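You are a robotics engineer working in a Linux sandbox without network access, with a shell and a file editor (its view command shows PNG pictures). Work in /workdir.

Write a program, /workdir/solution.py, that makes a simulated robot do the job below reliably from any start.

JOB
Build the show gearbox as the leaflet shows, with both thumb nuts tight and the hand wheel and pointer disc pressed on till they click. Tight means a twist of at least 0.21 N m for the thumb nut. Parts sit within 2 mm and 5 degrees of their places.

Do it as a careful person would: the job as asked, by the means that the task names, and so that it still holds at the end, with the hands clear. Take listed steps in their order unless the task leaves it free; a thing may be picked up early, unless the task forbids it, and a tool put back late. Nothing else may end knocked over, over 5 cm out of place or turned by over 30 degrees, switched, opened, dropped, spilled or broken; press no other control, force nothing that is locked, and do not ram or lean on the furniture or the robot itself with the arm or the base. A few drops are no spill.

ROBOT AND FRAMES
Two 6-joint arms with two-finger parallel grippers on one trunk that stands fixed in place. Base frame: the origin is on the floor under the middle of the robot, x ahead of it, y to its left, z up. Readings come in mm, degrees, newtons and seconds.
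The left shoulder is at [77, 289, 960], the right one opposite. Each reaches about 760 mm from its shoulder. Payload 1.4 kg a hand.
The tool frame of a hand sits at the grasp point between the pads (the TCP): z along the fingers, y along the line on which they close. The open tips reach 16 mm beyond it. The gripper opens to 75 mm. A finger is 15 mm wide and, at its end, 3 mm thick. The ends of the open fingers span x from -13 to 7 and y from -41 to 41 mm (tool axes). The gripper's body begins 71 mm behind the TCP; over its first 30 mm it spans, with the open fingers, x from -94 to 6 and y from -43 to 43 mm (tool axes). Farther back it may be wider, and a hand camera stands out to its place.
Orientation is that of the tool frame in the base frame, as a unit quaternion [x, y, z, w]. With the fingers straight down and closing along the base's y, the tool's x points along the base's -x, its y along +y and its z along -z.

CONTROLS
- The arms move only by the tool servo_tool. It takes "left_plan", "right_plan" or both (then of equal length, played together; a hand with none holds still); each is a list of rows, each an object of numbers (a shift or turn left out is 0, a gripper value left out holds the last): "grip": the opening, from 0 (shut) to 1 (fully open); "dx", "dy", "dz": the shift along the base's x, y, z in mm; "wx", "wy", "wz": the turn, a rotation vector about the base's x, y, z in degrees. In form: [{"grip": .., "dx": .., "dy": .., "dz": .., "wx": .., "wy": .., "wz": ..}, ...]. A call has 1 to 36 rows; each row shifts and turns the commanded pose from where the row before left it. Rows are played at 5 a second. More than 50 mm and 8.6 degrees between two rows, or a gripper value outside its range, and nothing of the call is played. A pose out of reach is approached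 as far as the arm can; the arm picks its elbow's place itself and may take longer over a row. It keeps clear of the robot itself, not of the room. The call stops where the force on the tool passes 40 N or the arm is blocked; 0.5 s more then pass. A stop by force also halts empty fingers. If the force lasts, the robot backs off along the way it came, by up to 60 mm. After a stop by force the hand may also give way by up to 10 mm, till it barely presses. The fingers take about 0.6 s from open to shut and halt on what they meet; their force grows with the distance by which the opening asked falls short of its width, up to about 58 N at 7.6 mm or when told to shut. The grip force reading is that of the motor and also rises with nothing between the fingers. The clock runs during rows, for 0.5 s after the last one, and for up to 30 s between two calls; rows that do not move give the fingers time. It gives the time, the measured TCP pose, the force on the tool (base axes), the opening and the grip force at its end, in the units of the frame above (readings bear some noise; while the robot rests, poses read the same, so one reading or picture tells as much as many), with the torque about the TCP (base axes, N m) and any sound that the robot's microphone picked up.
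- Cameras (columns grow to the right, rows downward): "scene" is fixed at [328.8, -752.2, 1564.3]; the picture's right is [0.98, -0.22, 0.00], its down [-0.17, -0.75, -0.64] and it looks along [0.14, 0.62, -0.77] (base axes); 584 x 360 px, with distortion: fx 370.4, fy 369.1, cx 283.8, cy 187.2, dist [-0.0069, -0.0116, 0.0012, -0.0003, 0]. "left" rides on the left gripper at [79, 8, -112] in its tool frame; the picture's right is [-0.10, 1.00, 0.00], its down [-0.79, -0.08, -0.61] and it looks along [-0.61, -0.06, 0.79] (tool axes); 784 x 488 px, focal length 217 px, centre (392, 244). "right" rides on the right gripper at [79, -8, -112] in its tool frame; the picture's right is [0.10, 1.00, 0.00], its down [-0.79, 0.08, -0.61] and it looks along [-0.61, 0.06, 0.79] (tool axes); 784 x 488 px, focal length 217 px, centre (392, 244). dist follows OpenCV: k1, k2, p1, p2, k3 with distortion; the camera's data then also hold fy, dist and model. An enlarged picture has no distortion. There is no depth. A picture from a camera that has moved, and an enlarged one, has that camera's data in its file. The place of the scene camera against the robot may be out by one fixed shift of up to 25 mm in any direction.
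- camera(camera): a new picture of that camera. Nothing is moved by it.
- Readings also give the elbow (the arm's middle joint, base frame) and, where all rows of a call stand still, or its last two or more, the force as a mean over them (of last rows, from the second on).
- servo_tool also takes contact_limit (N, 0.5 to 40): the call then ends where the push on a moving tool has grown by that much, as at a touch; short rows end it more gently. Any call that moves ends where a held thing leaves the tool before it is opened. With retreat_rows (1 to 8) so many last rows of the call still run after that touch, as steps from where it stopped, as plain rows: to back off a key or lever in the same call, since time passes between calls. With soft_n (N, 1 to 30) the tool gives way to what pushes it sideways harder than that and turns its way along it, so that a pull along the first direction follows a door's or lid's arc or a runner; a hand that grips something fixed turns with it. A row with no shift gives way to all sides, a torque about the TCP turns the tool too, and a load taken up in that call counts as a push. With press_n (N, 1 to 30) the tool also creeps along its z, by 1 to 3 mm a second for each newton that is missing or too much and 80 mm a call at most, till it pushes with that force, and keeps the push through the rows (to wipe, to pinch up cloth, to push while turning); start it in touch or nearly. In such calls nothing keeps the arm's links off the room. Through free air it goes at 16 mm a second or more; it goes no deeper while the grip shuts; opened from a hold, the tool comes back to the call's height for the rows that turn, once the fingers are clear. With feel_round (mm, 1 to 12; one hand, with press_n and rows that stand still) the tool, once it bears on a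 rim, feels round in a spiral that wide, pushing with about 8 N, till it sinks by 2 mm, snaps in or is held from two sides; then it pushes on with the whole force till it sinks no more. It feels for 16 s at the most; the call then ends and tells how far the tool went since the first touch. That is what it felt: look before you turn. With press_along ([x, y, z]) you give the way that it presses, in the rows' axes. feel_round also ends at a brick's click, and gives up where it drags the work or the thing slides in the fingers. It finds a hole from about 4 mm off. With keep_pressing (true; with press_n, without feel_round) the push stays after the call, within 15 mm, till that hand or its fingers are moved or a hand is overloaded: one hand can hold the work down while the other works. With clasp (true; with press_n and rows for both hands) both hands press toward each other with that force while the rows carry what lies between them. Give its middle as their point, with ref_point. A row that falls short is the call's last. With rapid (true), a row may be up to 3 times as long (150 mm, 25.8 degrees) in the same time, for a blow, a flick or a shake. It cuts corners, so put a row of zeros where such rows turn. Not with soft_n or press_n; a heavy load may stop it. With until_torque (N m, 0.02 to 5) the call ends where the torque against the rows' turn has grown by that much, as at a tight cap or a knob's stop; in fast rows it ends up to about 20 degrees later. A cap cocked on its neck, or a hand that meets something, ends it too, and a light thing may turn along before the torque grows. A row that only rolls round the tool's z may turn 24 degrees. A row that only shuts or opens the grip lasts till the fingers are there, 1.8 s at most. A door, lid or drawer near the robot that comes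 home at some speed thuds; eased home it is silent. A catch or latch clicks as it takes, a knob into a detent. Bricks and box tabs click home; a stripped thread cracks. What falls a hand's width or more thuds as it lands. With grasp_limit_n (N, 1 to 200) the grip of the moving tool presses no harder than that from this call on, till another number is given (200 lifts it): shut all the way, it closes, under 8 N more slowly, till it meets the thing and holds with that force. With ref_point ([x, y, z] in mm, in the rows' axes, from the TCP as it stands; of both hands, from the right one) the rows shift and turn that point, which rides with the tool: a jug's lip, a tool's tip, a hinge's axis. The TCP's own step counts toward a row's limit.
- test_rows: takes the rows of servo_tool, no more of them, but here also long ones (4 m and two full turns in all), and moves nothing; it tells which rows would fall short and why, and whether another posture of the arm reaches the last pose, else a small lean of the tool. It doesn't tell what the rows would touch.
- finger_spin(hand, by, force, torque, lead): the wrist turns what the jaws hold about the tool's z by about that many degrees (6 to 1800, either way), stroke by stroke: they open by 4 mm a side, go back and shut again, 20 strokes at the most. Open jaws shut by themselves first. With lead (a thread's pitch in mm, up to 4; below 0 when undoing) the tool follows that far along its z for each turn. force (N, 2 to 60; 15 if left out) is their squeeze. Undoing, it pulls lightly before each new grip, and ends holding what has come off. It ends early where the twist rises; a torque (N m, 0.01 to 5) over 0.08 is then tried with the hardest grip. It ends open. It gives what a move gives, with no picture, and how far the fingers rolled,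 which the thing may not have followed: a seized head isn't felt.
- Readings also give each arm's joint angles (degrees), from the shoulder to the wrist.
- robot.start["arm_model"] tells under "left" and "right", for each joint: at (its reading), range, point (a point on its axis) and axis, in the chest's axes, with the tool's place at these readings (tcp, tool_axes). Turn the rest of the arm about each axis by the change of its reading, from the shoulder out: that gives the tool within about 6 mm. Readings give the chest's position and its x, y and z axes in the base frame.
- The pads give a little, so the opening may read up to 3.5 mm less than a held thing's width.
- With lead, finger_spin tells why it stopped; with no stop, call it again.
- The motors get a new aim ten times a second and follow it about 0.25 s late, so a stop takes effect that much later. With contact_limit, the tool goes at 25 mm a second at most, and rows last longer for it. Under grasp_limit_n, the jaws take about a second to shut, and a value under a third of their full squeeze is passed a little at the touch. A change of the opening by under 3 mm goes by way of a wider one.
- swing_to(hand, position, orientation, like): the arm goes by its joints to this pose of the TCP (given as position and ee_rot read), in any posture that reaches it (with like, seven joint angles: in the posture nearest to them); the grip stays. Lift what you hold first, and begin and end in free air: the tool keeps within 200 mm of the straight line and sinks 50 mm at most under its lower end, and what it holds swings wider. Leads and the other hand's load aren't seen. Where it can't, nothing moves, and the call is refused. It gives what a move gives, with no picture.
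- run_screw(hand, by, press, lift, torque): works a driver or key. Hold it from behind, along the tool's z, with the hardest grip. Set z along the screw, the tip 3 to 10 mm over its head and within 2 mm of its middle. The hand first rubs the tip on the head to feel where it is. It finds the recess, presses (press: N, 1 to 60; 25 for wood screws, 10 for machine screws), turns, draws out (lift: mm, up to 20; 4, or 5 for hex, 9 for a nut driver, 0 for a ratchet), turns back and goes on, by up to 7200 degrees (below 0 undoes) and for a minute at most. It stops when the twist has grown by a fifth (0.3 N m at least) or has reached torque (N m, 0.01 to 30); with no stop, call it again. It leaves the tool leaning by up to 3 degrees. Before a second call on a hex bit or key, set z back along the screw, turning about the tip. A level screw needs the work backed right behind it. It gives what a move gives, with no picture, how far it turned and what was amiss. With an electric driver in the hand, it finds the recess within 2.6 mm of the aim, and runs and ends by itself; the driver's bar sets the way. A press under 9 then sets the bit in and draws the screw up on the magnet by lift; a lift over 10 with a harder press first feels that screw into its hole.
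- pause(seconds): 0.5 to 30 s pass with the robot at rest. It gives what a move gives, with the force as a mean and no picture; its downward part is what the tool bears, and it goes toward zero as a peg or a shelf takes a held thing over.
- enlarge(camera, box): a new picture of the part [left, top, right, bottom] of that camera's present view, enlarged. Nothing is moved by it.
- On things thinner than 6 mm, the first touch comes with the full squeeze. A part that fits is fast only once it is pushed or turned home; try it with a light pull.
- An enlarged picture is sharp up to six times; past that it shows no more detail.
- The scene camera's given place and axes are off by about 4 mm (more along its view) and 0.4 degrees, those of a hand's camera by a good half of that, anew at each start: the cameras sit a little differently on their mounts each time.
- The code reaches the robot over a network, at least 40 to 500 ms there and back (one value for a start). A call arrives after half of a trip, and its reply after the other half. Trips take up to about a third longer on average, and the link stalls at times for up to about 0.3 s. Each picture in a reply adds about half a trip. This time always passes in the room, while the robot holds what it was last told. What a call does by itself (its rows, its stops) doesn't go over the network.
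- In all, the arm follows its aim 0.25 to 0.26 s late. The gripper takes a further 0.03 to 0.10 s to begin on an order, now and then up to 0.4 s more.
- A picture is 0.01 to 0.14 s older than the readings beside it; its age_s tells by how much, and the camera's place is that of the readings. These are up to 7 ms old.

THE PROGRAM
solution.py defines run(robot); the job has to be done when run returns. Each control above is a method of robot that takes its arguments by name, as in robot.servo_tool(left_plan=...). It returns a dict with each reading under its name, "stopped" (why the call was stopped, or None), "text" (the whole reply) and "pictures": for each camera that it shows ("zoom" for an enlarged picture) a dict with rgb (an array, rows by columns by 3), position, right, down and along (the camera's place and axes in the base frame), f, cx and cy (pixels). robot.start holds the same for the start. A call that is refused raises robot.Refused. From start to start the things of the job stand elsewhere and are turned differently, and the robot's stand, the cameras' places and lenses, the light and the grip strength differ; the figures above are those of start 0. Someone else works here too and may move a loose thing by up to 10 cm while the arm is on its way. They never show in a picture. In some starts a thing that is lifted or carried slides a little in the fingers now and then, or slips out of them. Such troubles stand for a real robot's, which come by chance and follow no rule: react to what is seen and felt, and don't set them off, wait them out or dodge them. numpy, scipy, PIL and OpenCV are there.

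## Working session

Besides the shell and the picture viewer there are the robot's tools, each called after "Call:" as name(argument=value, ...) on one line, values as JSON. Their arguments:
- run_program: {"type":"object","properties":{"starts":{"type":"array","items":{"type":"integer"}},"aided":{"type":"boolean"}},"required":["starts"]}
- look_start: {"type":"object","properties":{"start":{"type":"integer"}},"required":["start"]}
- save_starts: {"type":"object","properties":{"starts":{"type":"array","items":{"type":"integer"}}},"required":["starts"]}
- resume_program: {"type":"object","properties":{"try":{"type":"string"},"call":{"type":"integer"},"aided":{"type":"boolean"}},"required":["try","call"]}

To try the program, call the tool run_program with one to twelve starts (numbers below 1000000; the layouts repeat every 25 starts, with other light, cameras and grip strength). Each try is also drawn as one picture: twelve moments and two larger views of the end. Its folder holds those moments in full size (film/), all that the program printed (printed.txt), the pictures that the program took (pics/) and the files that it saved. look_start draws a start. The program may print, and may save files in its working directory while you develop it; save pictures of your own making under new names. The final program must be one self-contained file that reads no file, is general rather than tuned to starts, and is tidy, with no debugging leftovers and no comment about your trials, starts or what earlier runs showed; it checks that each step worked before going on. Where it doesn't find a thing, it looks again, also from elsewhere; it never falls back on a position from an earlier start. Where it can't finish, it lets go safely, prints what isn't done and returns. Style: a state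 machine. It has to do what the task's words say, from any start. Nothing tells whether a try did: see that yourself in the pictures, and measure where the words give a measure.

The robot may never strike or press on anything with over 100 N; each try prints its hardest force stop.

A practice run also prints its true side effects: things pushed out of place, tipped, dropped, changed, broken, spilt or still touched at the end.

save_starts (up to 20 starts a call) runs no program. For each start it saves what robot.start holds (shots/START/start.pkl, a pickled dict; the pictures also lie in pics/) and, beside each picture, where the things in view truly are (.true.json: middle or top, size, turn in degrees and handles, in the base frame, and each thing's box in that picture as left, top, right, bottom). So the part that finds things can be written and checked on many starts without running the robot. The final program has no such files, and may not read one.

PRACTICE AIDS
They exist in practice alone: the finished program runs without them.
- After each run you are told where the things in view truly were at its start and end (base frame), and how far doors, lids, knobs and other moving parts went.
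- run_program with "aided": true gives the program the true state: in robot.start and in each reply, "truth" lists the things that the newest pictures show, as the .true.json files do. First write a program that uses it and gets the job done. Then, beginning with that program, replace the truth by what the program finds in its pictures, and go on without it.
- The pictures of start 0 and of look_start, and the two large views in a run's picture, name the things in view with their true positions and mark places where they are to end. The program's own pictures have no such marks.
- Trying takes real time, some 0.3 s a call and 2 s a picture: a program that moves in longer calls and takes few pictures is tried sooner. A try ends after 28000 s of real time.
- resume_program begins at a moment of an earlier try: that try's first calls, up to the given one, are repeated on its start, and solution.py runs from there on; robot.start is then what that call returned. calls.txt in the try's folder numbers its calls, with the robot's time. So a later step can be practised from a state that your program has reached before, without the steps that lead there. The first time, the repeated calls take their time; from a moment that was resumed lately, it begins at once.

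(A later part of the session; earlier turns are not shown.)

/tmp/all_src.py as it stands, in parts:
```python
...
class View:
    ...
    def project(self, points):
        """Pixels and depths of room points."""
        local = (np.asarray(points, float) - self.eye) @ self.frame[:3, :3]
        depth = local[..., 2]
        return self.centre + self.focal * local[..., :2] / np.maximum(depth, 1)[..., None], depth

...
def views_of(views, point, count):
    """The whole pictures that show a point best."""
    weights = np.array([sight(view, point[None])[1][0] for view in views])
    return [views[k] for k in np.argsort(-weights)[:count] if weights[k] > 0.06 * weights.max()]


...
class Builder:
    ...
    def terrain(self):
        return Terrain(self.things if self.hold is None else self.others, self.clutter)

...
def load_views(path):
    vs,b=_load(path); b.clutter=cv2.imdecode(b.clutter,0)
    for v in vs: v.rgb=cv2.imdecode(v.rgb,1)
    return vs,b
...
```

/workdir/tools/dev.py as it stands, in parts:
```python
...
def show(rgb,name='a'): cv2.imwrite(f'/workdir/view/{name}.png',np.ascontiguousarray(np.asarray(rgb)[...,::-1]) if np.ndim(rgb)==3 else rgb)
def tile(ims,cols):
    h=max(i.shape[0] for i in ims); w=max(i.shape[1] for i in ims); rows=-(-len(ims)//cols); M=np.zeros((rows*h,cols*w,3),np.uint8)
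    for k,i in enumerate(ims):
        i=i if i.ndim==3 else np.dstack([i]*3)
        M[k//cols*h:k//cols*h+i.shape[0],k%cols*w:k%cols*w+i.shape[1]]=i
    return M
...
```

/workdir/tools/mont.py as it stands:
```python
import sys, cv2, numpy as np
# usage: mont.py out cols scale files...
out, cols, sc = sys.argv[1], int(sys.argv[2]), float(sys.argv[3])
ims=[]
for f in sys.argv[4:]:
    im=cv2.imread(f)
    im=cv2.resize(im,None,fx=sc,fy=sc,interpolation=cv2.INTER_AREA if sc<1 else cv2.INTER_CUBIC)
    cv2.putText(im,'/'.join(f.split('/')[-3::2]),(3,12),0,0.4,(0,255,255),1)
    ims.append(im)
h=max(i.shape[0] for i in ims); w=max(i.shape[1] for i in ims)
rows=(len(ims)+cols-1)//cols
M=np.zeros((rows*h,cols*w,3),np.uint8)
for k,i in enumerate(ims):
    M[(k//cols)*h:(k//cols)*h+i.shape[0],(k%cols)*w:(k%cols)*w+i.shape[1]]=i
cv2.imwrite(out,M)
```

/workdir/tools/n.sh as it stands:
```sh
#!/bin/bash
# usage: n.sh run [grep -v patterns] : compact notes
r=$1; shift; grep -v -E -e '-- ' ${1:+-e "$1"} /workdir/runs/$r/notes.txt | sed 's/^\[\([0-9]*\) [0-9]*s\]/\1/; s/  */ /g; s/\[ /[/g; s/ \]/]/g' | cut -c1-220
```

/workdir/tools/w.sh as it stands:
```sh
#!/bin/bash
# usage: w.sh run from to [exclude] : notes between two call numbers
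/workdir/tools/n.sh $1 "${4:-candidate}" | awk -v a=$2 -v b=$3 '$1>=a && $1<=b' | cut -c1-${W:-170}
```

```bash
cd /workdir && cat tools/replay.py; ls runs/021_start16 | grep -E "039|042"; python tools/stats.py 021 | cut -c1-200
```

```text
"""replay align/verify offline: replay.py glob"""
exec(open('/workdir/tools/dev.py').read())
keep_views=lambda *a:None
def sketch(name,views,items,hiding): 
    global last; last=(views,items,hiding)
L=[]; note=lambda *a:L.append(a)
for f in sorted(sum((glob.glob('/workdir/runs/'+g) for g in sys.argv[1:]),[])):
    vs,b=load_views(f); L.clear()
    if len(vs)==2:
        vs[1].frame=vs[1].arm.camera_frame(vs[1],vs[1].arm.errors); vs=[vs[0]]+vs
    Arm.look=lambda s,*a,**k: vs.pop(0)
    (b.align if b.hold is not None else b.verify)()
    print(f[-25:-4].split('start')[-1],b.part.kind.name[:6],*(re.sub(' +',' ',' '.join(str(round(x,2) if isinstance(x,float) else x) for x in (l[2:3]+l[4:] if l[0]=='register' else l[1:])))+' |' for l in L))
show(np.hstack([overlay(v,last[1],1,last[2](v)) for v in last[0]]))
in0396.pkl
in0426.pkl
sk0396_hand.jpg
sk0426_verify.jpg
021_start11 71 shaft register right [-0.34 -2.02 -0.01] [ 0. -0.16 -0.13] 0.77
021_start11 198 short spacer register left [-0.18 2.41 -0.74] [ 0.07 -0.01 0.05] 0.74
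021_start11 206 long spacer grasp 14.6 50.9 [-2.43 0.78 0.76] [ 2.65 -0.24 -0.12 -0.04 0.23 -0.25]
021_start11 361 output gear register left [ 0.82 2.24 -0.5 ] [ 0.08 -0.04 0.07] 0.72
021_start11 374 output gear register left [-0.14 2.29 -0.89] [ 0.03 -0.02 0.06] 0.68
021_start12 326 yellow double gear register left [-0.43 2.32 -1.29] [0.16 0.15 0.03] 0.76
021_start12 340 short spacer register right [ 0.02 -2.12 -0.52] [-0.17 -0.07 -0.17] 0.76
021_start12 422 pillar register left [-1.39 2.07 -1.63] [ 0.01 -0. 0.03] 0.72
021_start12 439 pillar register left [-1.02 2.18 -1.93] [-0.03 0.1 0.06] 0.76
021_start12 468 bridge plate register left [-1.84 2.07 -1.85] [0.03 0.08 0.13] 0.73
021_start13 217 long spacer grasp 14.7 55.8 [ 0. -1.26 0.32] [ 2.53 0.62 0.57 -0.05 0.16 0.04]
021_start13 507 bush hover [-1.28 0.85 -0.12 -0. -0. -0.08] 0.0
021_start14 207 shaft register left [-0.05 2.14 -0.49] [0.17 0.07 0.09] 0.76
021_start14 285 input pinion grasp 15.0 57.7 [1.4 1.39 0.27] [ 2.08 0.43 -0.11 -0.12 0.36 0.02]
021_start14 326 blue double gear register left [-0.64 2.01 -0.9 ] [0.04 0.12 0.06] 0.7
021_start14 381 short spacer hover [-0.78 -3.42 0.03 0. -0. 0.02] 0.14
021_start14 585 bush hover [ 0.58 2.31 0.56 0.07 -0.09 0.27] 0.93
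021_start14 612 bush hover [ 2.22 -1.51 0.44 -0.07 -0.05 0.11] 0.91
021_start15 74 shaft register right [-0.6 -2.14 -0.78] [-0.17 -0.12 -0.25] 0.76
021_start15 193 short spacer register left [2.12 1.69 0.25] [-0.03 0.01 0.11] 0.71
021_start15 317 yellow double gear grasp 30.3 51.2 [-0.42 -1.44 -0.35] [-0.24 0.32 1.95 -0.08 -0.41 -0.03]
021_start15 322 yellow double gear in hand [-0.91 0.3 1.9 0.3 0.22 -0.07] 0.75 slid [-1.52 0.15 2.44 0.32 0.21 -0.07] 0.75
021_start15 402 pillar hover [ 0.07 0.02 0.01 0. 0. -0. ] 0.0
021_start15 669 thumb nut register left [-0.29 -2.15 0.6 ] [ 0.01 -0.09 -0.05] 0.76
021_start16 304 yellow double gear hover [ 0.47 1.77 -0.03 0. -0. -0.35] 0.0
021_start16 367 yellow double gear register left [ 0.64 -2.27 0.56] [-0.14 -0.06 -0.02] 0.72
021_start16 396 short spacer in hand [-0.5 0.15 0.69 -0.01 0.27 -0.04] 0.78 slid [-1.73 -0.28 11. 2.71 23.53 0.5 ] 0.86
021_start16 426 short spacer verify [-0.1 -0.1 13.93 0.05 -0.37 -0.39] 0.33
021_start17 72 shaft register right [-0.57 -2.68 -0.38] [ 0.04 -0.16 -0.28] 0.77
021_start17 85 shaft register right [ 0.18 -2.19 -0.12] [-0.05 -0.07 -0.23] 0.81
021_start17 127 shaft register right [-0.71 -2.2 0.2 ] [-0.01 -0.12 -0.24] 0.75
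021_start17 188 short spacer register left [-0.07 2.14 -1.44] [ 0.17 0.15 -0.02] 0.75
021_start17 207 short spacer register left [-0.58 2.53 -1.41] [0.21 0.14 0.12] 0.75
021_start17 220 long spacer register right [ 0.19 -2.13 0.24] [ 0.03 -0.09 -0.28] 0.74
021_start17 248 input pinion register right [-0.62 -2.13 0.84] [ 0.01 0.06 -0.25] 0.75
021_start17 285 blue double gear register left [-0.03 2.16 -1.14] [0.1 0.1 0.07] 0.78
021_start17 701 thumb nut register left [-0.02 2.07 -0.83] [ 0.09 0.08 -0.1 ] 0.71
021_start17 823 thumb nut register left [-0.85 2.27 -1.25] [-0.01 0.06 -0.01] 0.7
021_start17 867 pointer disc register left [-1.32 2.1 -1.51] [ 0.12 0.09 -0.05] 0.7
021_start4 72 shaft register right [-1.23 -2.17 -0.91] [-0.13 -0.09 -0.2 ] 0.75
021_start4 145 shaft register left [ 0.24 2.35 -1.17] [0.16 0.04 0.03] 0.78
021_start4 210 short spacer register left [ 0.5 2.04 -1.52] [ 0.12 0.14 -0.01] 0.73
021_start4 228 short spacer register left [ 0.22 2.01 -1.33] [0.11 0.06 0. ] 0.76
021_start4 244 long spacer register left [ 0.56 2.28 -1.67] [ 0.18 0.01 -0. ] 0.76
021_start4 260 long spacer register left [ 0.33 2.11 -1.74] [ 0.15 0.01 -0.04] 0.72
021_start4 294 blue double gear hover [ 2.53 1.01 0.33 0.02 -0.03 -0.85] 0.04
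021_start4 421 short spacer register left [-0.06 2.58 -1.55] [0.19 0.14 0.07] 0.71
021_start4 437 short spacer register left [ 0.11 2.1 -1.42] [ 0.19 0.1 -0.01] 0.71
021_start4 445 output gear grasp 14.9 53.7 [-2.95 0.54 0.22] [ 2.04 0.41 0.35 0.22 0.2 -0.04]
021_start4 450 output gear register left [-0.71 2.23 -1.67] [ 0.13 0.05 -0.04] 0.71
021_start4 464 output gear register left [-0.53 2.01 -1.72] [ 0.11 0.06 -0.1 ] 0.72
021_start4 507 pillar register left [-0.64 2.34 -1.3 ] [-0.02 -0. -0.06] 0.62
021_start4 956 pointer disc grasp 40.3 53.9 [-1.12 0.32 -0.21] [ 2.08 -0.04 2.44 -0.07 0.51 -0.1 ]
021_start4 961 pointer disc in hand [1.05 0.33 2.79 0.19 0.11 0.08] 0.82 slid [1.08 0.36 2.85 0.22 0.08 0.25] 0.82
021_start6 155 shaft register left [ 0.88 3.59 -1.66] [0.07 0.11 0.18] 0.74
021_start6 168 shaft register left [ 0.86 3.36 -1.74] [0.13 0.11 0.16] 0.73
021_start6 182 short spacer register left [ 0.58 3.12 -1.17] [0.03 0.15 0.11] 0.7
021_start6 209 short spacer register left [ 0.28 3.03 -1.36] [0.04 0.13 0.12] 0.71
021_start6 224 long spacer register left [ 0.63 3.04 -1.89] [0.11 0.09 0.14] 0.73
021_start6 240 long spacer register left [ 0.45 2.39 -1.47] [0.07 0.1 0.03] 0.71
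021_start6 268 input pinion register left [ 0.09 2.33 -1.3 ] [0.06 0.11 0.03] 0.68
021_start6 281 blue double gear register left [-0.17 2.1 -1.58] [0.03 0.16 0. ] 0.67
021_start6 299 blue double gear register left [-0.09 2.14 -1.36] [-0.07 0.1 -0. ] 0.67
021_start6 347 short spacer register left [0.5 2.13 0.1 ] [-0.04 0.1 0.23] 0.72
021_start6 377 output gear register left [0.79 2.17 0.09] [-0.1 0.07 0.08] 0.72
021_start6 498 bush in hand [ 0.11 0. 2. 0.01 -0.18 0.11] 0.9 slid [-0.22 -0.23 2.38 0. -0.21 0.22] 0.9
021_start6 699 thumb nut register left [ 1.91 2.58 -2.2 ] [0.19 0.01 0.27] 0.68
021_start6 711 thumb nut register left [ 1.67 2.75 -1.92] [0.16 0.07 0.31] 0.68
021_start6 826 thumb nut register left [-0.12 1.44 -2.43] [-0.01 0.07 0.14] 0.69
021_start6 873 pointer disc register left [ 0.43 2.33 -1.57] [0.19 0.12 0.21] 0.73
021_start7 99 shaft register right [-0.55 -2.08 -0.49] [-0.07 -0.09 -0.17] 0.78
021_start7 569 thumb nut hover [ 0.17 0.12 0.09 -0.04 -0.01 -0.32] 0.58
021_start7 576 thumb nut hover [-0.03 0.49 0.03 -0.01 -0.04 -0.28] 0.53
021_start7 731 thumb nut grasp 26.0 55.7 [-2.48 1.2 0.65] [ 1.96 0.3 -0.1 0.04 0.11 0.17]
shaft                hover 0.78/0.95 in hand 0.85/0.97 verify 0.85/0.94 open [6.5 6.7 6.8] vz [-0.24 -0.14 -0.02]
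short spacer         hover 0.14/0.92 in hand 0.72/0.80 verify 0.33/0.96 open [14.2 14.4 14.9] vz [ 0.06  0.26 13.93]
long spacer          hover 0.89/0.92 in hand 0.73/0.85 verify 0.94/0.97 open [14.4 14.6 14.7] vz [-0.03  0.14  0.21]
input pinion         hover 0.90/0.93 in hand 0.81/0.87 verify 0.91/0.92 open [14.7 14.9 15. ] vz [-0.06  0.13  0.29]
blue double gear     hover 0.04/0.77 in hand 0.69/0.76 verify 0.71/0.77 open [30.1 30.3 30.5] vz [0.02 0.15 0.33]
yellow double gear   hover 0.00/0.78 in hand 0.74/0.78 verify 0.75/0.78 open [30.1  30.25 30.4 ] vz [0.25 0.39 0.68]
output gear          hover 0.70/0.80 in hand 0.71/0.78 verify 0.75/0.78 open [14.7 14.9 15. ] vz [-0.43 -0.22  0.27]
pillar               hover 0.00/0.90 in hand 0.77/0.90 verify 0.89/0.95 open [18.   18.65 18.9 ] vz [0.03 0.1  0.3 ]
bridge plate         hover 0.76/0.83 in hand 0.82/0.85 verify 0.87/0.90 open [35.2 35.3 35.4] vz [0.04 0.11 0.21]
bush                 hover 0.00/0.89 in hand 0.78/0.90 verify 0.84/0.91 open [26.1 26.5 26.8] vz [-0.39 -0.17  0.24]
thumb nut            hover 0.53/0.70 in hand 0.72/0.82 verify 0.71/0.79 open [26.  26.4 27. ] vz [-0.13  0.21  0.54]
hand wheel           hover 0.78/0.84 in hand 0.80/0.84 verify 0.75/0.81 open [50.4 50.4 50.6] vz [-0.4  -0.26 -0.12]
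pointer disc         hover 0.87/0.98 in hand 0.82/0.91 verify 0.85/0.94 open [40.  40.3 40.5] vz [-0.71 -0.46 -0.24]
```

View /workdir/runs/021_start16/sk0396_hand.jpg

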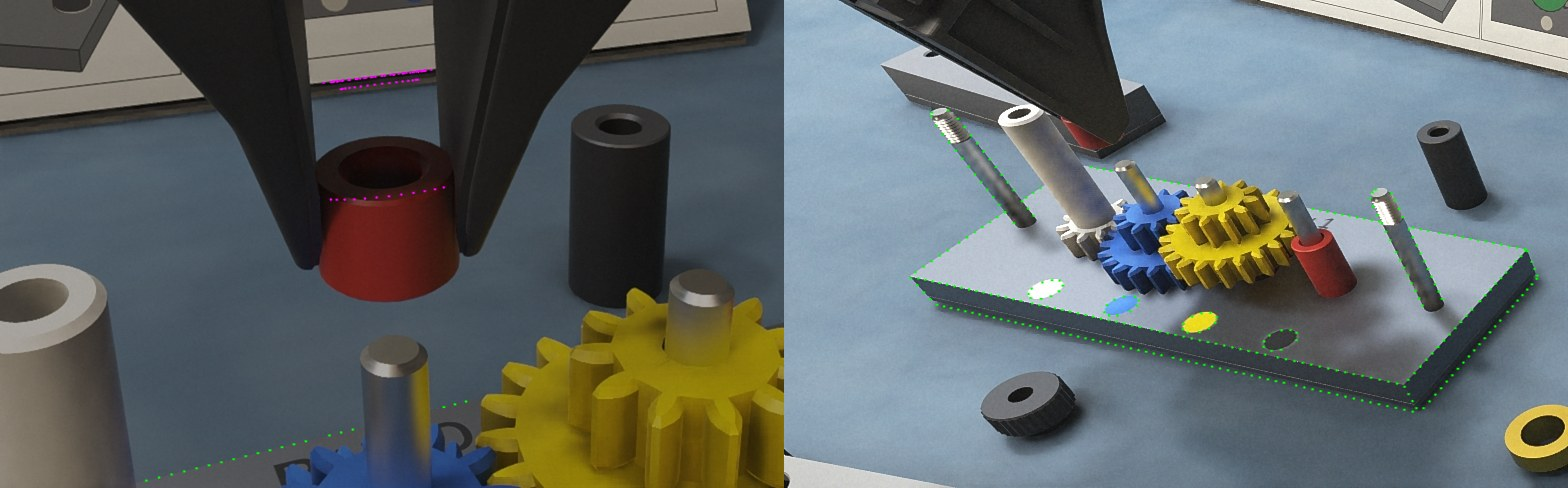

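```bash
cd /workdir && grep -n "SETBACK" runs/021_start{7,13}/notes.txt; tools/w.sh 021_start7 566 586; echo; tools/w.sh 021_start13 200 220
```

```text
runs/021_start7/notes.txt:650:[574 1684s] SETBACK thumb nut the hand doesn't get there
runs/021_start13/notes.txt:218:[209 621s] SETBACK long spacer the hand doesn't get there
runs/021_start13/notes.txt:579:[507 1348s] SETBACK bush not where it was
566 register right [-0.47 0.47 0.29] [0.08 0.02 0.02] 0.92
566 register left [0.01 1.23 -1.02] [-0.06 0.1 0.08] 0.64
566 verify [-0.01 -0.2 -0.07 0.09 0.07 0.61] 0.89
566 === step 16
566 plan thumb nut [609.64 299.37 747.25] left [0. 20.] [-28.61 19.83] 3.4 
569 hover [0.17 0.12 0.09 -0.04 -0.01 -0.32] 0.58
570 home [-1.72 -1.29 24.93] [0.15 -0.12 -0.5] [-2.86 0.07 0.36]
571 home [3.46 -0.4 12.86] [-0.01 0.57 -0.53] [-4.6 -0.4 1.8]
572 home [9.23 -0.3 11.32] [0.13 2.06 -0.19] [1.6 -0.1 4.4]
574 SETBACK thumb nut the hand doesn't get there
574 === step 16
574 plan thumb nut [609.81 299.5 747.33] left [-10. 20.] [-38.29 19.81] 3.48 
576 hover [-0.03 0.49 0.03 -0.01 -0.04 -0.28] 0.53
577 home [-1.06 0.76 18.56] [-0.44 -0.25 -0.65] [3.92 -0.12 -0.3]
578 home [1.11 0.47 11.16] [-0.13 0.12 -0.26] [5.5 0.3 -0.5]
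579 home [0.33 -0.03 3.95] [-0.13 0.12 -0.26] [2.4 0.3 0.3]
580 home [0.33 0.01 0.33] [0.15 0.09 0.14] [-2. -0.7 0.4]
581 grasp 26.4 56.3 [2.62 -0.05 0.8] [0.52 0.4 -0.88 -0.07 0.2 0.12]
583 carried 26.4 [-2.17 1.11 0.34] [1.36 4.47 13.96]
586 register left [0.47 0.6 -0.76] [-0.16 0.09 0.16] 0.79
586 register right [-0.38 -1.67 -0.01] [0.02 -0.02 -0.12] 0.75
586 in hand [-0.06 -0.02 0.35 -0.67 -0.43 -0.02] 0.85 slid [-0.11 0.01 0.42 -0.78 -0.47 0.] 0.84
586 home [0.84 3.86 5.88] [0.69 0.56 0.08] [-2.17 1.11 0.34]

200 home [0.3 0.52 7.04] [-0.03 0.29 -0.05] [-1.1 -2.1 -0.1]
201 home [0.02 2.37 6.51] [-0.69 0.27 -0.] [1.4 3. 0.6]
202 home [-0.49 1.6 -0.06] [-0.51 0.05 -0.08] [-0.4 0.9 0.3]
203 home [-0.16 -1.19 -2.65] [0.49 -0.15 -0.01] [-3.6 -10. 1.5]
204 home [0.09 -0.26 -1.93] [0.15 -0.16 -0.21] [-0.2 -1.5 0.2]
205 home [0.68 -0.94 -1.52] [0.22 -0.12 0.04] [1.2 2.9 -2.4]
206 home [-0.8 -0.82 -2.1] [0.3 -0.1 0.05] [0.2 2.8 -1.1]
209 SETBACK long spacer the hand doesn't get there
209 === step 5
209 plan long spacer [255.71 318.12 752.75] right [80. 44.] [35.45 44.08] 8.96 
211 hover [0.67 -1.13 -0.35 -0.07 -0.01 -0.49] 0.91
212 home [-1.82 1.57 31.3] [-0.34 0.29 -0.48] [-0.16 -0.54 0.42]
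213 home [-0.61 0.38 8.42] [0.36 -0.27 -0.34] [-2.6 -5.4 1.6]
214 home [0.61 0.68 5.45] [-0.2 -0.07 -0.08] [1.7 4.8 -0.1]
215 home [-0.12 -1.07 -2.3] [-0.13 -0.15 -0.] [0.6 1. -0.2]
216 home [-0.94 -0.51 -0.02] [0.27 -0.02 -0.05] [-2.4 -6.7 1.7]
217 grasp 14.7 55.8 [0. -1.26 0.32] [2.53 0.62 0.57 -0.05 0.16 0.04]
219 carried 14.7 [-0.73 -0.51 0.73] [-0.95 3.6 59.36]
```

```bash
cd /workdir && for s in 4 6 7 11 12 13 14 15 17; do echo "== $s"; awk '/ plan /{k=$4" "$5} /lowered/{if ($4>2) print k, $0} / felt /{print k,$0} /  ! /{if ($0 !~ /torque|twist/) print k, substr($0,1,200)}' runs/021_start$s/notes.txt; done
```

```text
== 4
shaft [644.47 [111 501s] lowered 8.48 11.0
shaft [606.48 [180 637s] lowered 7.83 11.0
bush [ [571 1623s] lowered 4.38 25.5
bush [ [579 1665s] lowered 4.07 25.5
bush [ [611 1760s] lowered 24.64 25.5
hand wheel [933 3914s]   ! servo_tool  heard: snap
pointer disc [971 4106s]   ! servo_tool  heard: snap
== 6
short spacer [191 612s] lowered 46.63 47.0
thumb nut [671 2251s]   ! servo_tool  left hand out of reach, approached as far as the arm can: row 1 (row 1: the arm can't take that pose from this posture; short by 0.0 mm and 3.0 degrees)
thumb nut [672 2252s]   ! servo_tool  left hand out of reach, approached as far as the arm can: row 1 (row 1: the arm can't take that pose from this posture; short by 6.0 mm and 2.0 degrees)
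hand wheel [844 3357s]   ! servo_tool  heard: snap
pointer disc [882 3524s]   ! servo_tool  heard: snap
== 7
bush [ [496 1252s] lowered 5.19 25.5
bush [ [501 1284s] lowered 4.88 25.5
bush [ [505 1309s] lowered 5.15 25.5
bush [ [507 1424s]   ! servo_tool  the left tool went since the first touch: [1.0, -0.3, -0.2]
bush [ [507 1424s] felt [ 3.23 -2.98  3.92] [-2.1   2.03  8.87]
bush [ [509 1435s] lowered 3.33 25.5
bush [ [522 1507s] lowered 4.8 25.5
hand wheel [881 3811s]   ! servo_tool  heard: snap
pointer disc [916 3997s]   ! servo_tool  heard: snap
== 11
hand wheel [836 3420s]   ! servo_tool  heard: snap
pointer disc [867 3550s]   ! servo_tool  heard: snap
== 12
long spacer [220 688s] lowered 46.33 47.0
bush [ [518 1382s] lowered 4.12 25.5
thumb nut [716 2478s] lowered 5.91 5.7
hand wheel [874 3540s]   ! servo_tool  heard: snap
pointer disc [904 3677s]   ! servo_tool  heard: snap
== 13
bush [ [576 1532s] lowered 4.59 25.5
hand wheel [905 3804s]   ! servo_tool  heard: snap
pointer disc [938 4006s]   ! servo_tool  heard: snap
== 14
shaft [544.19 [167 610s] lowered 11.24 11.0
shaft [544.19 [172 618s] lowered 10.34 11.0
shaft [544.19 [177 629s] lowered 11.12 11.0
shaft [544.19 [179 660s]   ! servo_tool  the right tool went since the first touch: [0.7, 0.4, -2.9]
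shaft [544.19 [179 660s] felt [29.87  6.83  9.28] [-1.25 -0.39  8.83]
shaft [544.19 [181 664s] lowered 8.43 11.0
shaft [544.19 [182 666s]   ! servo_tool STOP stopped in row 2 (right hand): the arm was blocked; the commanded pose is now the measured one
shaft [544.19 [193 683s] lowered 9.09 11.0
hand wheel [946 3719s]   ! servo_tool  heard: snap
pointer disc [982 3884s]   ! servo_tool  heard: snap
== 15
shaft [601.07 [134 534s] lowered 10.02 11.0
bush [ [561 1428s] lowered 4.72 25.5
bush [ [571 1468s] lowered 4.2 25.5
bush [ [575 1487s] lowered 4.23 25.5
bush [ [577 1603s]   ! servo_tool  the right tool went since the first touch: [0.2, 0.2, -0.4]
bush [ [577 1603s] felt [ 3.11 -0.26  3.98] [-1.96 -1.35  8.75]
bush [ [579 1615s] lowered 3.17 25.5
bush [ [620 1728s] lowered 24.81 25.5
bush [ [628 1745s] lowered 24.89 25.5
hand wheel [958 3788s]   ! servo_tool  heard: snap
pointer disc [993 3956s]   ! servo_tool  heard: snap
== 17
bush [ [522 1356s] lowered 24.97 25.5
hand wheel [840 3424s]   ! servo_tool  heard: snap
pointer disc [873 3550s]   ! servo_tool  heard: snap
```

```bash
cd /workdir && tools/w.sh 021_start14 150 207; echo; tools/w.sh 021_start7 484 513
```

```text
150 home [1.76 -1.85 10.81] [0.06 0.32 0.12] [0.8 -0.6 0.3]
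151 home [0.74 -0.96 4.72] [0.21 -0.03 0.27] [-0.8 -1.2 0.5]
152 home [0.9 1. 1.14] [0.01 0.06 0.05] [-1.6 -1.4 -0.5]
153 home [-1.32 0.97 -3.52] [-0.22 -0.04 -0.16] [-5.3 -4. 1.]
154 home [0.44 0.28 1.79] [-0.12 -0.03 -0.04] [4.8 3.8 -1.6]
155 home [0.6 1.11 1.71] [-0.21 0.2 -0.04] [2.7 0.6 0.6]
156 home [0.08 -0.14 -0.77] [0.04 -0.06 -0.14] [-0.4 -0.8 0.4]
157 grasp 6.6 57.6 [0.21 0.24 0.19] [0.08 -0.22 -0.06 0.02 0.01 -0.02]
159 carried 6.6 [0.27 -0.09 0.89] [-2.14 1.93 25.54]
162 register right [0.44 1.03 -0.73] [-0.05 0. 0.12] 0.86
162 register left [0.28 1.44 -0.73] [0.14 0.11 -0.01] 0.76
162 in hand [0.2 0.22 0.5 0.09 -0.05 -0.15] 0.93 slid [0.15 0.21 0.64 0.12 -0.04 -0.17] 0.9
162 home [-2.37 1.13 12.27] [-0.11 0.31 -0.02] [0.27 -0.09 0.89]
163 home [-0.76 -0.1 4.05] [0.09 -0.13 0.13] [-1.4 -0.2 0.2]
164 home [1.58 0.3 0.81] [-0.09 0.61 0.09] [-0.3 0.5 0.2]
165 home [0.25 -0.02 -0.51] [-0. 0.01 0.1] [-1.1 0.1 0.9]
166 down [2.83 0.75 10.87] [-0.9 -0.1 1.9] [-2.13 -0.64 -2.05]
167 down [4.19 0.59 11.24] [-1.2 -0.4 3.7] [-4.81 -1.61 -7.68]
167 lowered 11.24 11.0
168 home [3.97 0.92 -3.23] [-0.18 0.82 0.07] [-1. 0. -1.5]
169 home [0.81 -0.15 -0.29] [-0. 0.08 0.21] [-0.4 0.1 -1.6]
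170 down [1.47 -0.1 10.84] [0.1 -0.2 2.4] [-0.73 0.07 -1.43]
171 down [1.47 -0.25 10.6] [-2.8 -0.6 5.9] [-1.6 0.22 -6.62]
172 down [1.41 0.15 10.34] [-4.2 -1.5 10.6] [-2.5 0.51 -11.79]
172 lowered 10.34 11.0
173 home [0.13 -0.81 -3.8] [0.14 0.18 -0.26] [-0.6 0. -1.8]
174 home [0.29 -0.24 0.67] [0.17 0. -0.26] [-0.9 0.2 -2.5]
175 down [2.32 0.73 11.2] [0.5 -0.8 1.3] [-1.42 -0.99 -1.55]
176 down [4.99 1.66 10.94] [-2.1 -1.6 2.5] [-4.93 -2.21 -6.48]
177 down [8.28 1.95 11.12] [1.5 1.2 3.6] [-10.85 -2.55 -11.65]
177 lowered 11.12 11.0
179 ! servo_tool the right tool went since the first touch: [0.7, 0.4, -2.9]
179 felt [29.87 6.83 9.28] [-1.25 -0.39 8.83]
180 down [32.57 8.81 9.35] [-2.2 -1. 12.1] [-3.11 0.12 -5.4]
181 down [35.77 9.3 8.43] [-4.4 -1.3 12.9] [-7.61 -1.41 -9.56]
181 lowered 8.43 11.0
182 ! servo_tool STOP stopped in row 2 (right hand): the arm was blocked; the commanded pose is now the measured one
182 home [43.43 11.65 3.63] [-5.15 19.06 0.45] [-0.5 0.1 -1.2]
183 home [17.14 4.75 -1.24] [-1.5 5.99 -0.09] [-3.7 -1.3 1.8]
184 home [4.67 2.03 -1.09] [-0.47 2.06 -0.09] [0.9 0.9 0.]
185 home [-1.57 0.45 -1.65] [0.01 -0.17 -0.15] [0.3 -1. -3.]
186 home [-1.7 -1.18 -1.57] [0.09 -0.37 0.06] [-2.5 0.2 -0.2]
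187 home [-1.88 -1.61 -1.26] [0.12 -0.6 0.23] [-0.7 -0.6 -1.3]
188 home [-1.6 -1.23 -1.1] [0.01 -0.46 0.21] [-3. 0.7 -0.1]
189 home [-1.37 -0.79 -1.34] [0.15 -0.29 -0.02] [-1.1 -1.2 -0.4]
190 home [-1.4 -0.81 -1.3] [0.16 -0.33 -0.02] [0.2 0. -1.6]
192 down [0.28 0.16 9.42] [-3.4 -2.4 2.4] [-0.12 0.36 -3.14]
193 down [0.2 -0.23 9.09] [-4.5 -1.6 7.5] [-0.26 0.47 -8.45]
193 lowered 9.09 11.0
194 home [0.08 -0.23 -3.57] [0.08 0.58 0.17] [3.8 0.4 -1.]
195 home [-4.11 -1.2 -1.08] [0.15 -0.52 -0.11] [0.1 -0.4 -2.]
196 home [-1.74 -0.69 -0.12] [0.07 -0.17 -0.11] [-0.5 -0.7 -0.7]
197 home [0.43 0.31 0.66] [0.03 0.12 -0.12] [-2.1 -0.9 1.3]
198 down [0.73 -0.4 9.67] [-1. -1. 3.1] [-0.17 0.65 -1.72]
199 down [0.84 -0.51 9.28] [-5.7 -1.9 6.7] [-0.49 0.32 -6.81]
200 down [0.5 -0.26 -0.1] [-0.4 -1. 4.1] [-0.96 0.18 -3.08]
201 down [0.8 -0.28 -0.23] [-2.2 -1.8 8.4] [-1.44 0.03 -8.16]
201 lowered -0.23 11.0
207 register right [0.04 -1.61 -0.24] [-0.04 0.01 -0.17] 0.84
207 register left [-0.05 2.14 -0.49] [0.17 0.07 0.09] 0.76
207 verify [0.09 -0.08 -0.11 0. -0.01 -0.23] 0.93
207 === step 4
207 plan short spacer [481.08 159.57 746.33] right [50. 39.] [19.98 39.06] 7.23 

484 home [-0.48 0.38 0.48] [-0.34 -0.25 0.04] [-2.3 3.5 0.]
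485 grasp 26.6 56.3 [-0.71 1.75 -0.18] [0.13 0.43 0.16 0.08 0.16 -0.06]
487 carried 26.8 [-0.42 0.4 0.41] [-1.02 -0.99 34.81]
490 register left [-0.83 -0.51 -0.33] [-0.12 -0.06 0.09] 0.85
490 register right [0.42 0.1 0.76] [0.05 0.01 0.02] 0.75
490 in hand [0.52 -0.41 0.39 -0.15 -0.17 0.01] 0.88 slid [0.63 -0.51 0.3 -0.17 -0.18 -0.06] 0.88
490 home [0.3 -0.84 6.53] [0.07 0.28 0.01] [-0.42 0.4 0.41]
491 home [0.44 -0.5 -0.19] [0.38 0.05 -0.06] [-5.2 3.5 -0.5]
492 down [0.04 -0.01 25.36] [0.1 0.2 0.1] [0.94 0.96 -2.03]
493 down [-0.94 -0.46 18.97] [-4.3 3.5 -0.6] [1.55 1. -1.19]
494 down [0.88 0.06 7.37] [0.3 -0.1 0.4] [-0.12 0.13 -2.58]
495 down [1.85 -0.09 5.33] [0. -0.1 2.9] [-0.91 1.22 -5.5]
496 down [1.85 -0.18 5.19] [2.9 -2.6 5.3] [-2.13 1.14 -10.58]
496 lowered 5.19 25.5
497 home [1.24 -0.69 -3.01] [0.6 0.53 -0.01] [-4.9 3. 0.]
498 home [0.42 0.42 0.26] [-0.03 0.13 0.09] [-1.2 2.1 -0.3]
499 down [1.72 -1.21 6.04] [0.1 0.3 -1.] [-1.3 1.13 -1.87]
500 down [1.58 -1.28 5.53] [0.7 -0.4 3.4] [-3.05 0.87 -6.35]
501 down [1.58 -1.2 4.88] [0.3 -0.7 4.1] [-3.32 2.63 -10.96]
501 lowered 4.88 25.5
502 home [2.17 -1.08 -2.98] [0.59 0.8 0.09] [-1.3 1. 1.4]
503 home [-0.56 0.53 -1.26] [0.19 0.14 0.] [-1. 1. -1.2]
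504 down [2.43 -0.51 5.66] [-2.3 1.9 -0.7] [-2.29 0.71 -3.17]
505 down [2.03 -0.91 5.15] [1.5 0.3 3.4] [-3.54 1.34 -7.64]
505 lowered 5.15 25.5
507 ! servo_tool the left tool went since the first touch: [1.0, -0.3, -0.2]
507 felt [3.23 -2.98 3.92] [-2.1 2.03 8.87]
508 down [3.11 -3.41 3.52] [-7.6 6.2 10.5] [-0.04 0.13 -4.6]
509 down [3.47 -3.54 3.33] [-4.3 3.5 13.5] [-0.87 -0.25 -9.4]
509 lowered 3.33 25.5
511 home [3.28 -3.4 -1.91] [1.23 1.62 0.29] [0.5 -0.2 2.6]
512 home [3.63 -2.58 -1.94] [0.66 0.61 0.15] [-2.5 1.3 4.1]
513 home [4.03 -1.41 -1.63] [0.36 0.8 -0.02] [-1.2 0.2 0.6]
```

```bash
cd /workdir && ls runs/021_start14 | grep "sk01[5-9]"; python tools/mont.py view/a.png 1 1 runs/021_start7/sk0569_hover.jpg runs/021_start14/sk016*_hand.jpg runs/021_start14/sk018*_hand.jpg
```

```text
sk0162_hand.jpg[ WARN:0@0.013] global loadsave.cpp:275 findDecoder imread_('runs/021_start14/sk018*_hand.jpg'): can't open/read file: check file path/integrity
Traceback (most recent call last):
  File "/workdir/tools/mont.py", line 7, in <module>
    im=cv2.resize(im,None,fx=sc,fy=sc,interpolation=cv2.INTER_AREA if sc<1 else cv2.INTER_CUBIC)
cv2.error: OpenCV(4.12.0) /io/opencv/modules/imgproc/src/resize.cpp:4208: error: (-215:Assertion failed) !ssize.empty() in function 'resize'
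```

View /workdir/view/a.png

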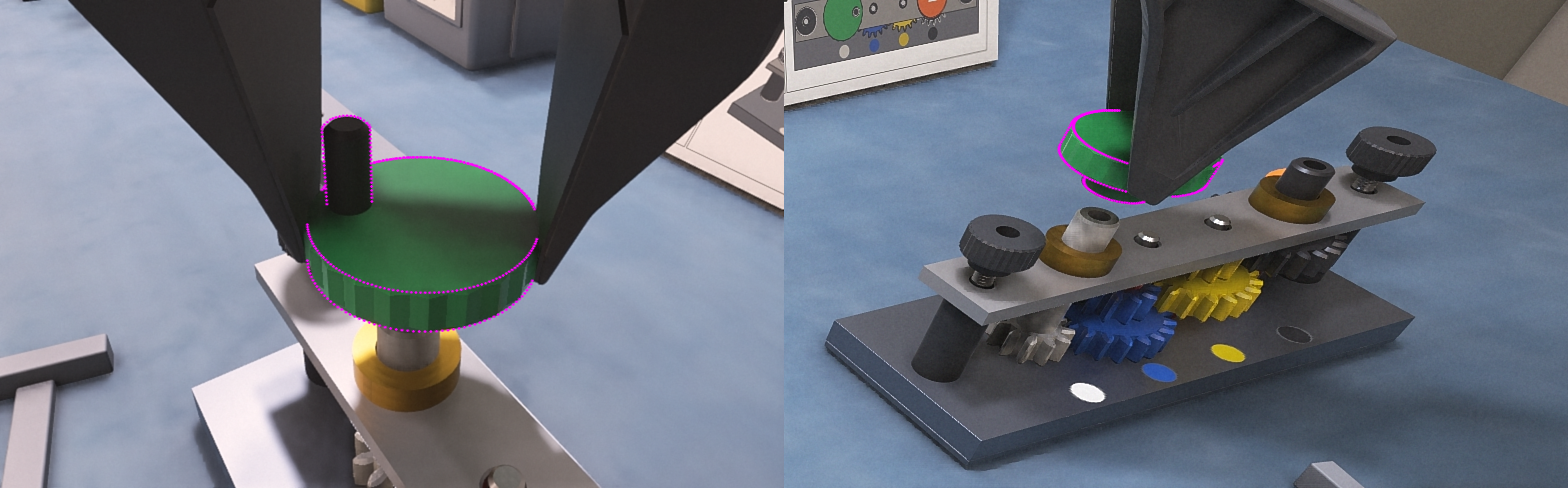

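```bash
cd /workdir && python tools/mont.py view/a.png 1 1 runs/021_start7/sk0569_hover.jpg runs/021_start14/sk0162_hand.jpg; grep " plan " runs/021_start14/notes.txt | head -4;  tools/w.sh 021_start7 513 530
```

```text
[59 364s] plan shaft [546.26 130.03 774.  ] left [-20.  20.] [-46.7   19.92] 3.14 
[90 450s] plan shaft [548.32 169.98 774.  ] left [-10.  28.] [-51.58  28.18] 3.61 
[117 509s] plan shaft [550.38 209.93 774.  ] left [-10.  34.] [-51.57  34.09] 4.76 
[145 567s] plan shaft [544.19  90.08 774.  ] right [40. 39.] [13.3  39.01] 5.83 
513 home [4.03 -1.41 -1.63] [0.36 0.8 -0.02] [-1.2 0.2 0.6]
514 home [1.48 -1.2 -1.11] [0.08 0.41 -0.04] [3.5 -1.8 0.2]
515 home [-0.08 0.12 -2.24] [0.03 0.13 0.01] [0.8 -0.1 1.1]
516 home [-0.67 0.19 -2.16] [-0.18 -0.02 0.09] [-0.8 0.1 -0.5]
517 home [-1.33 1.07 -0.99] [-0.27 -0.29 -0.03] [1.6 -1.4 -1.1]
518 home [-1.13 1.07 0.2] [-0.44 -0.45 -0.08] [-5.6 4.3 -1.2]
519 home [-0.72 1.31 -0.22] [-0.44 -0.45 -0.08] [2.1 -1.5 0.4]
521 down [-1.19 0.93 4.66] [2.6 -1.2 5.7] [0.33 -1.4 -3.87]
522 down [-0.73 1.19 4.8] [0. -0.2 5.9] [1.2 -1.72 -8.67]
522 lowered 4.8 25.5
523 home [-0.9 0.85 -3.2] [0.09 -0.1 -0.11] [-1.9 0.6 2.6]
524 home [-1.39 1.02 -2.43] [-0.07 -0.31 0.25] [0.8 -1. -0.2]
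525 home [-1.33 1.04 -2.12] [-0.08 -0.34 0.07] [-4.6 2.9 -0.8]
526 home [-1.1 1.07 0.76] [-0.09 -0.36 -0.04] [5.6 -3.5 -1.2]
527 home [-1.22 1. -1.03] [-0.06 -0.23 0.07] [3.1 -2.5 -0.9]
528 home [-1.6 0.57 -0.44] [-0.08 -0.35 0.12] [-0.5 -0.1 -1.]
529 home [0.23 -0.33 -0.41] [0.14 0.01 -0.36] [0.4 0.2 -1.3]
530 down [-0.04 0.07 4.69] [-5.7 3.5 0.3] [0.01 -0.86 -1.31]
```

View /workdir/view/a.png

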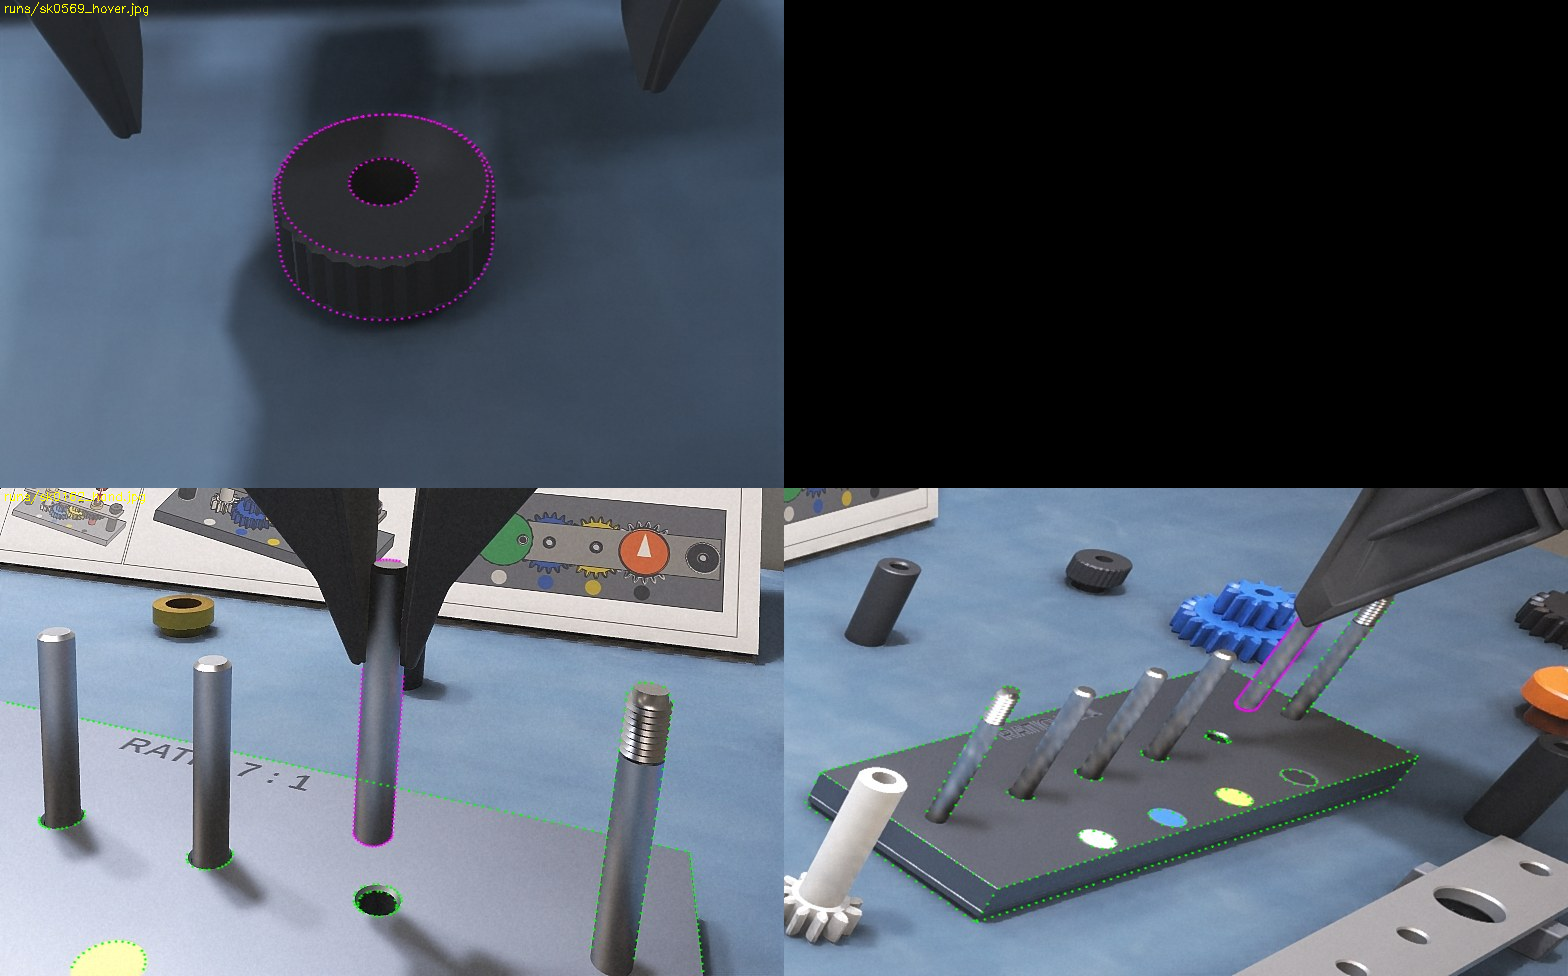

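```bash
cd /workdir && ls runs/021_start7 | grep -v "^in\|^sk\|^ck"; sed -n 565,578p runs/021_start7/calls.txt | cut -c1-250; cat > /tmp/b.py <<'E'
exec(open('/workdir/tools/dev.py').read())
vs,b=load_views(glob.glob('/workdir/runs/021_start7/sv*.pkl')[0])
p=np.array([609.6,299.4,747])
V=views_of(vs,p,4)
ims=[]
for v in V:
    I=v.rgb.copy(); c=v.project(p)[0]; cv2.circle(I,tuple(int(a) for a in c),3,(255,0,255),-1); ims.append(I[::-1,::-1])
vs2,b2=load_views('/workdir/runs/021_start7/sk0569_hover.pkl')
T=b2.terrain().maps[0]; M=cv2.applyColorMap(np.uint8(np.minimum(T.astype(int)*2,255)),cv2.COLORMAP_JET)[::-1,::-1,::-1]
show(np.vstack([tile(ims,2),cv2.resize(M,(1568,762))]))
E
python /tmp/b.py
```

```text
calls.txt
film
film.png
notes.txt
pics
printed.txt
solution.py
sv0060.pkl
565 781.8 s enlarge
566 782.1 s enlarge
567 787.2 s servo_tool
568 792.0 s servo_tool
569 792.2 s enlarge
570 793.4 s servo_tool
571 794.9 s servo_tool
572 796.0 s servo_tool
573 797.3 s servo_tool
574 799.1 s servo_tool
575 801.7 s servo_tool
576 801.9 s enlarge
577 803.1 s servo_tool
578 804.4 s servo_tool
```

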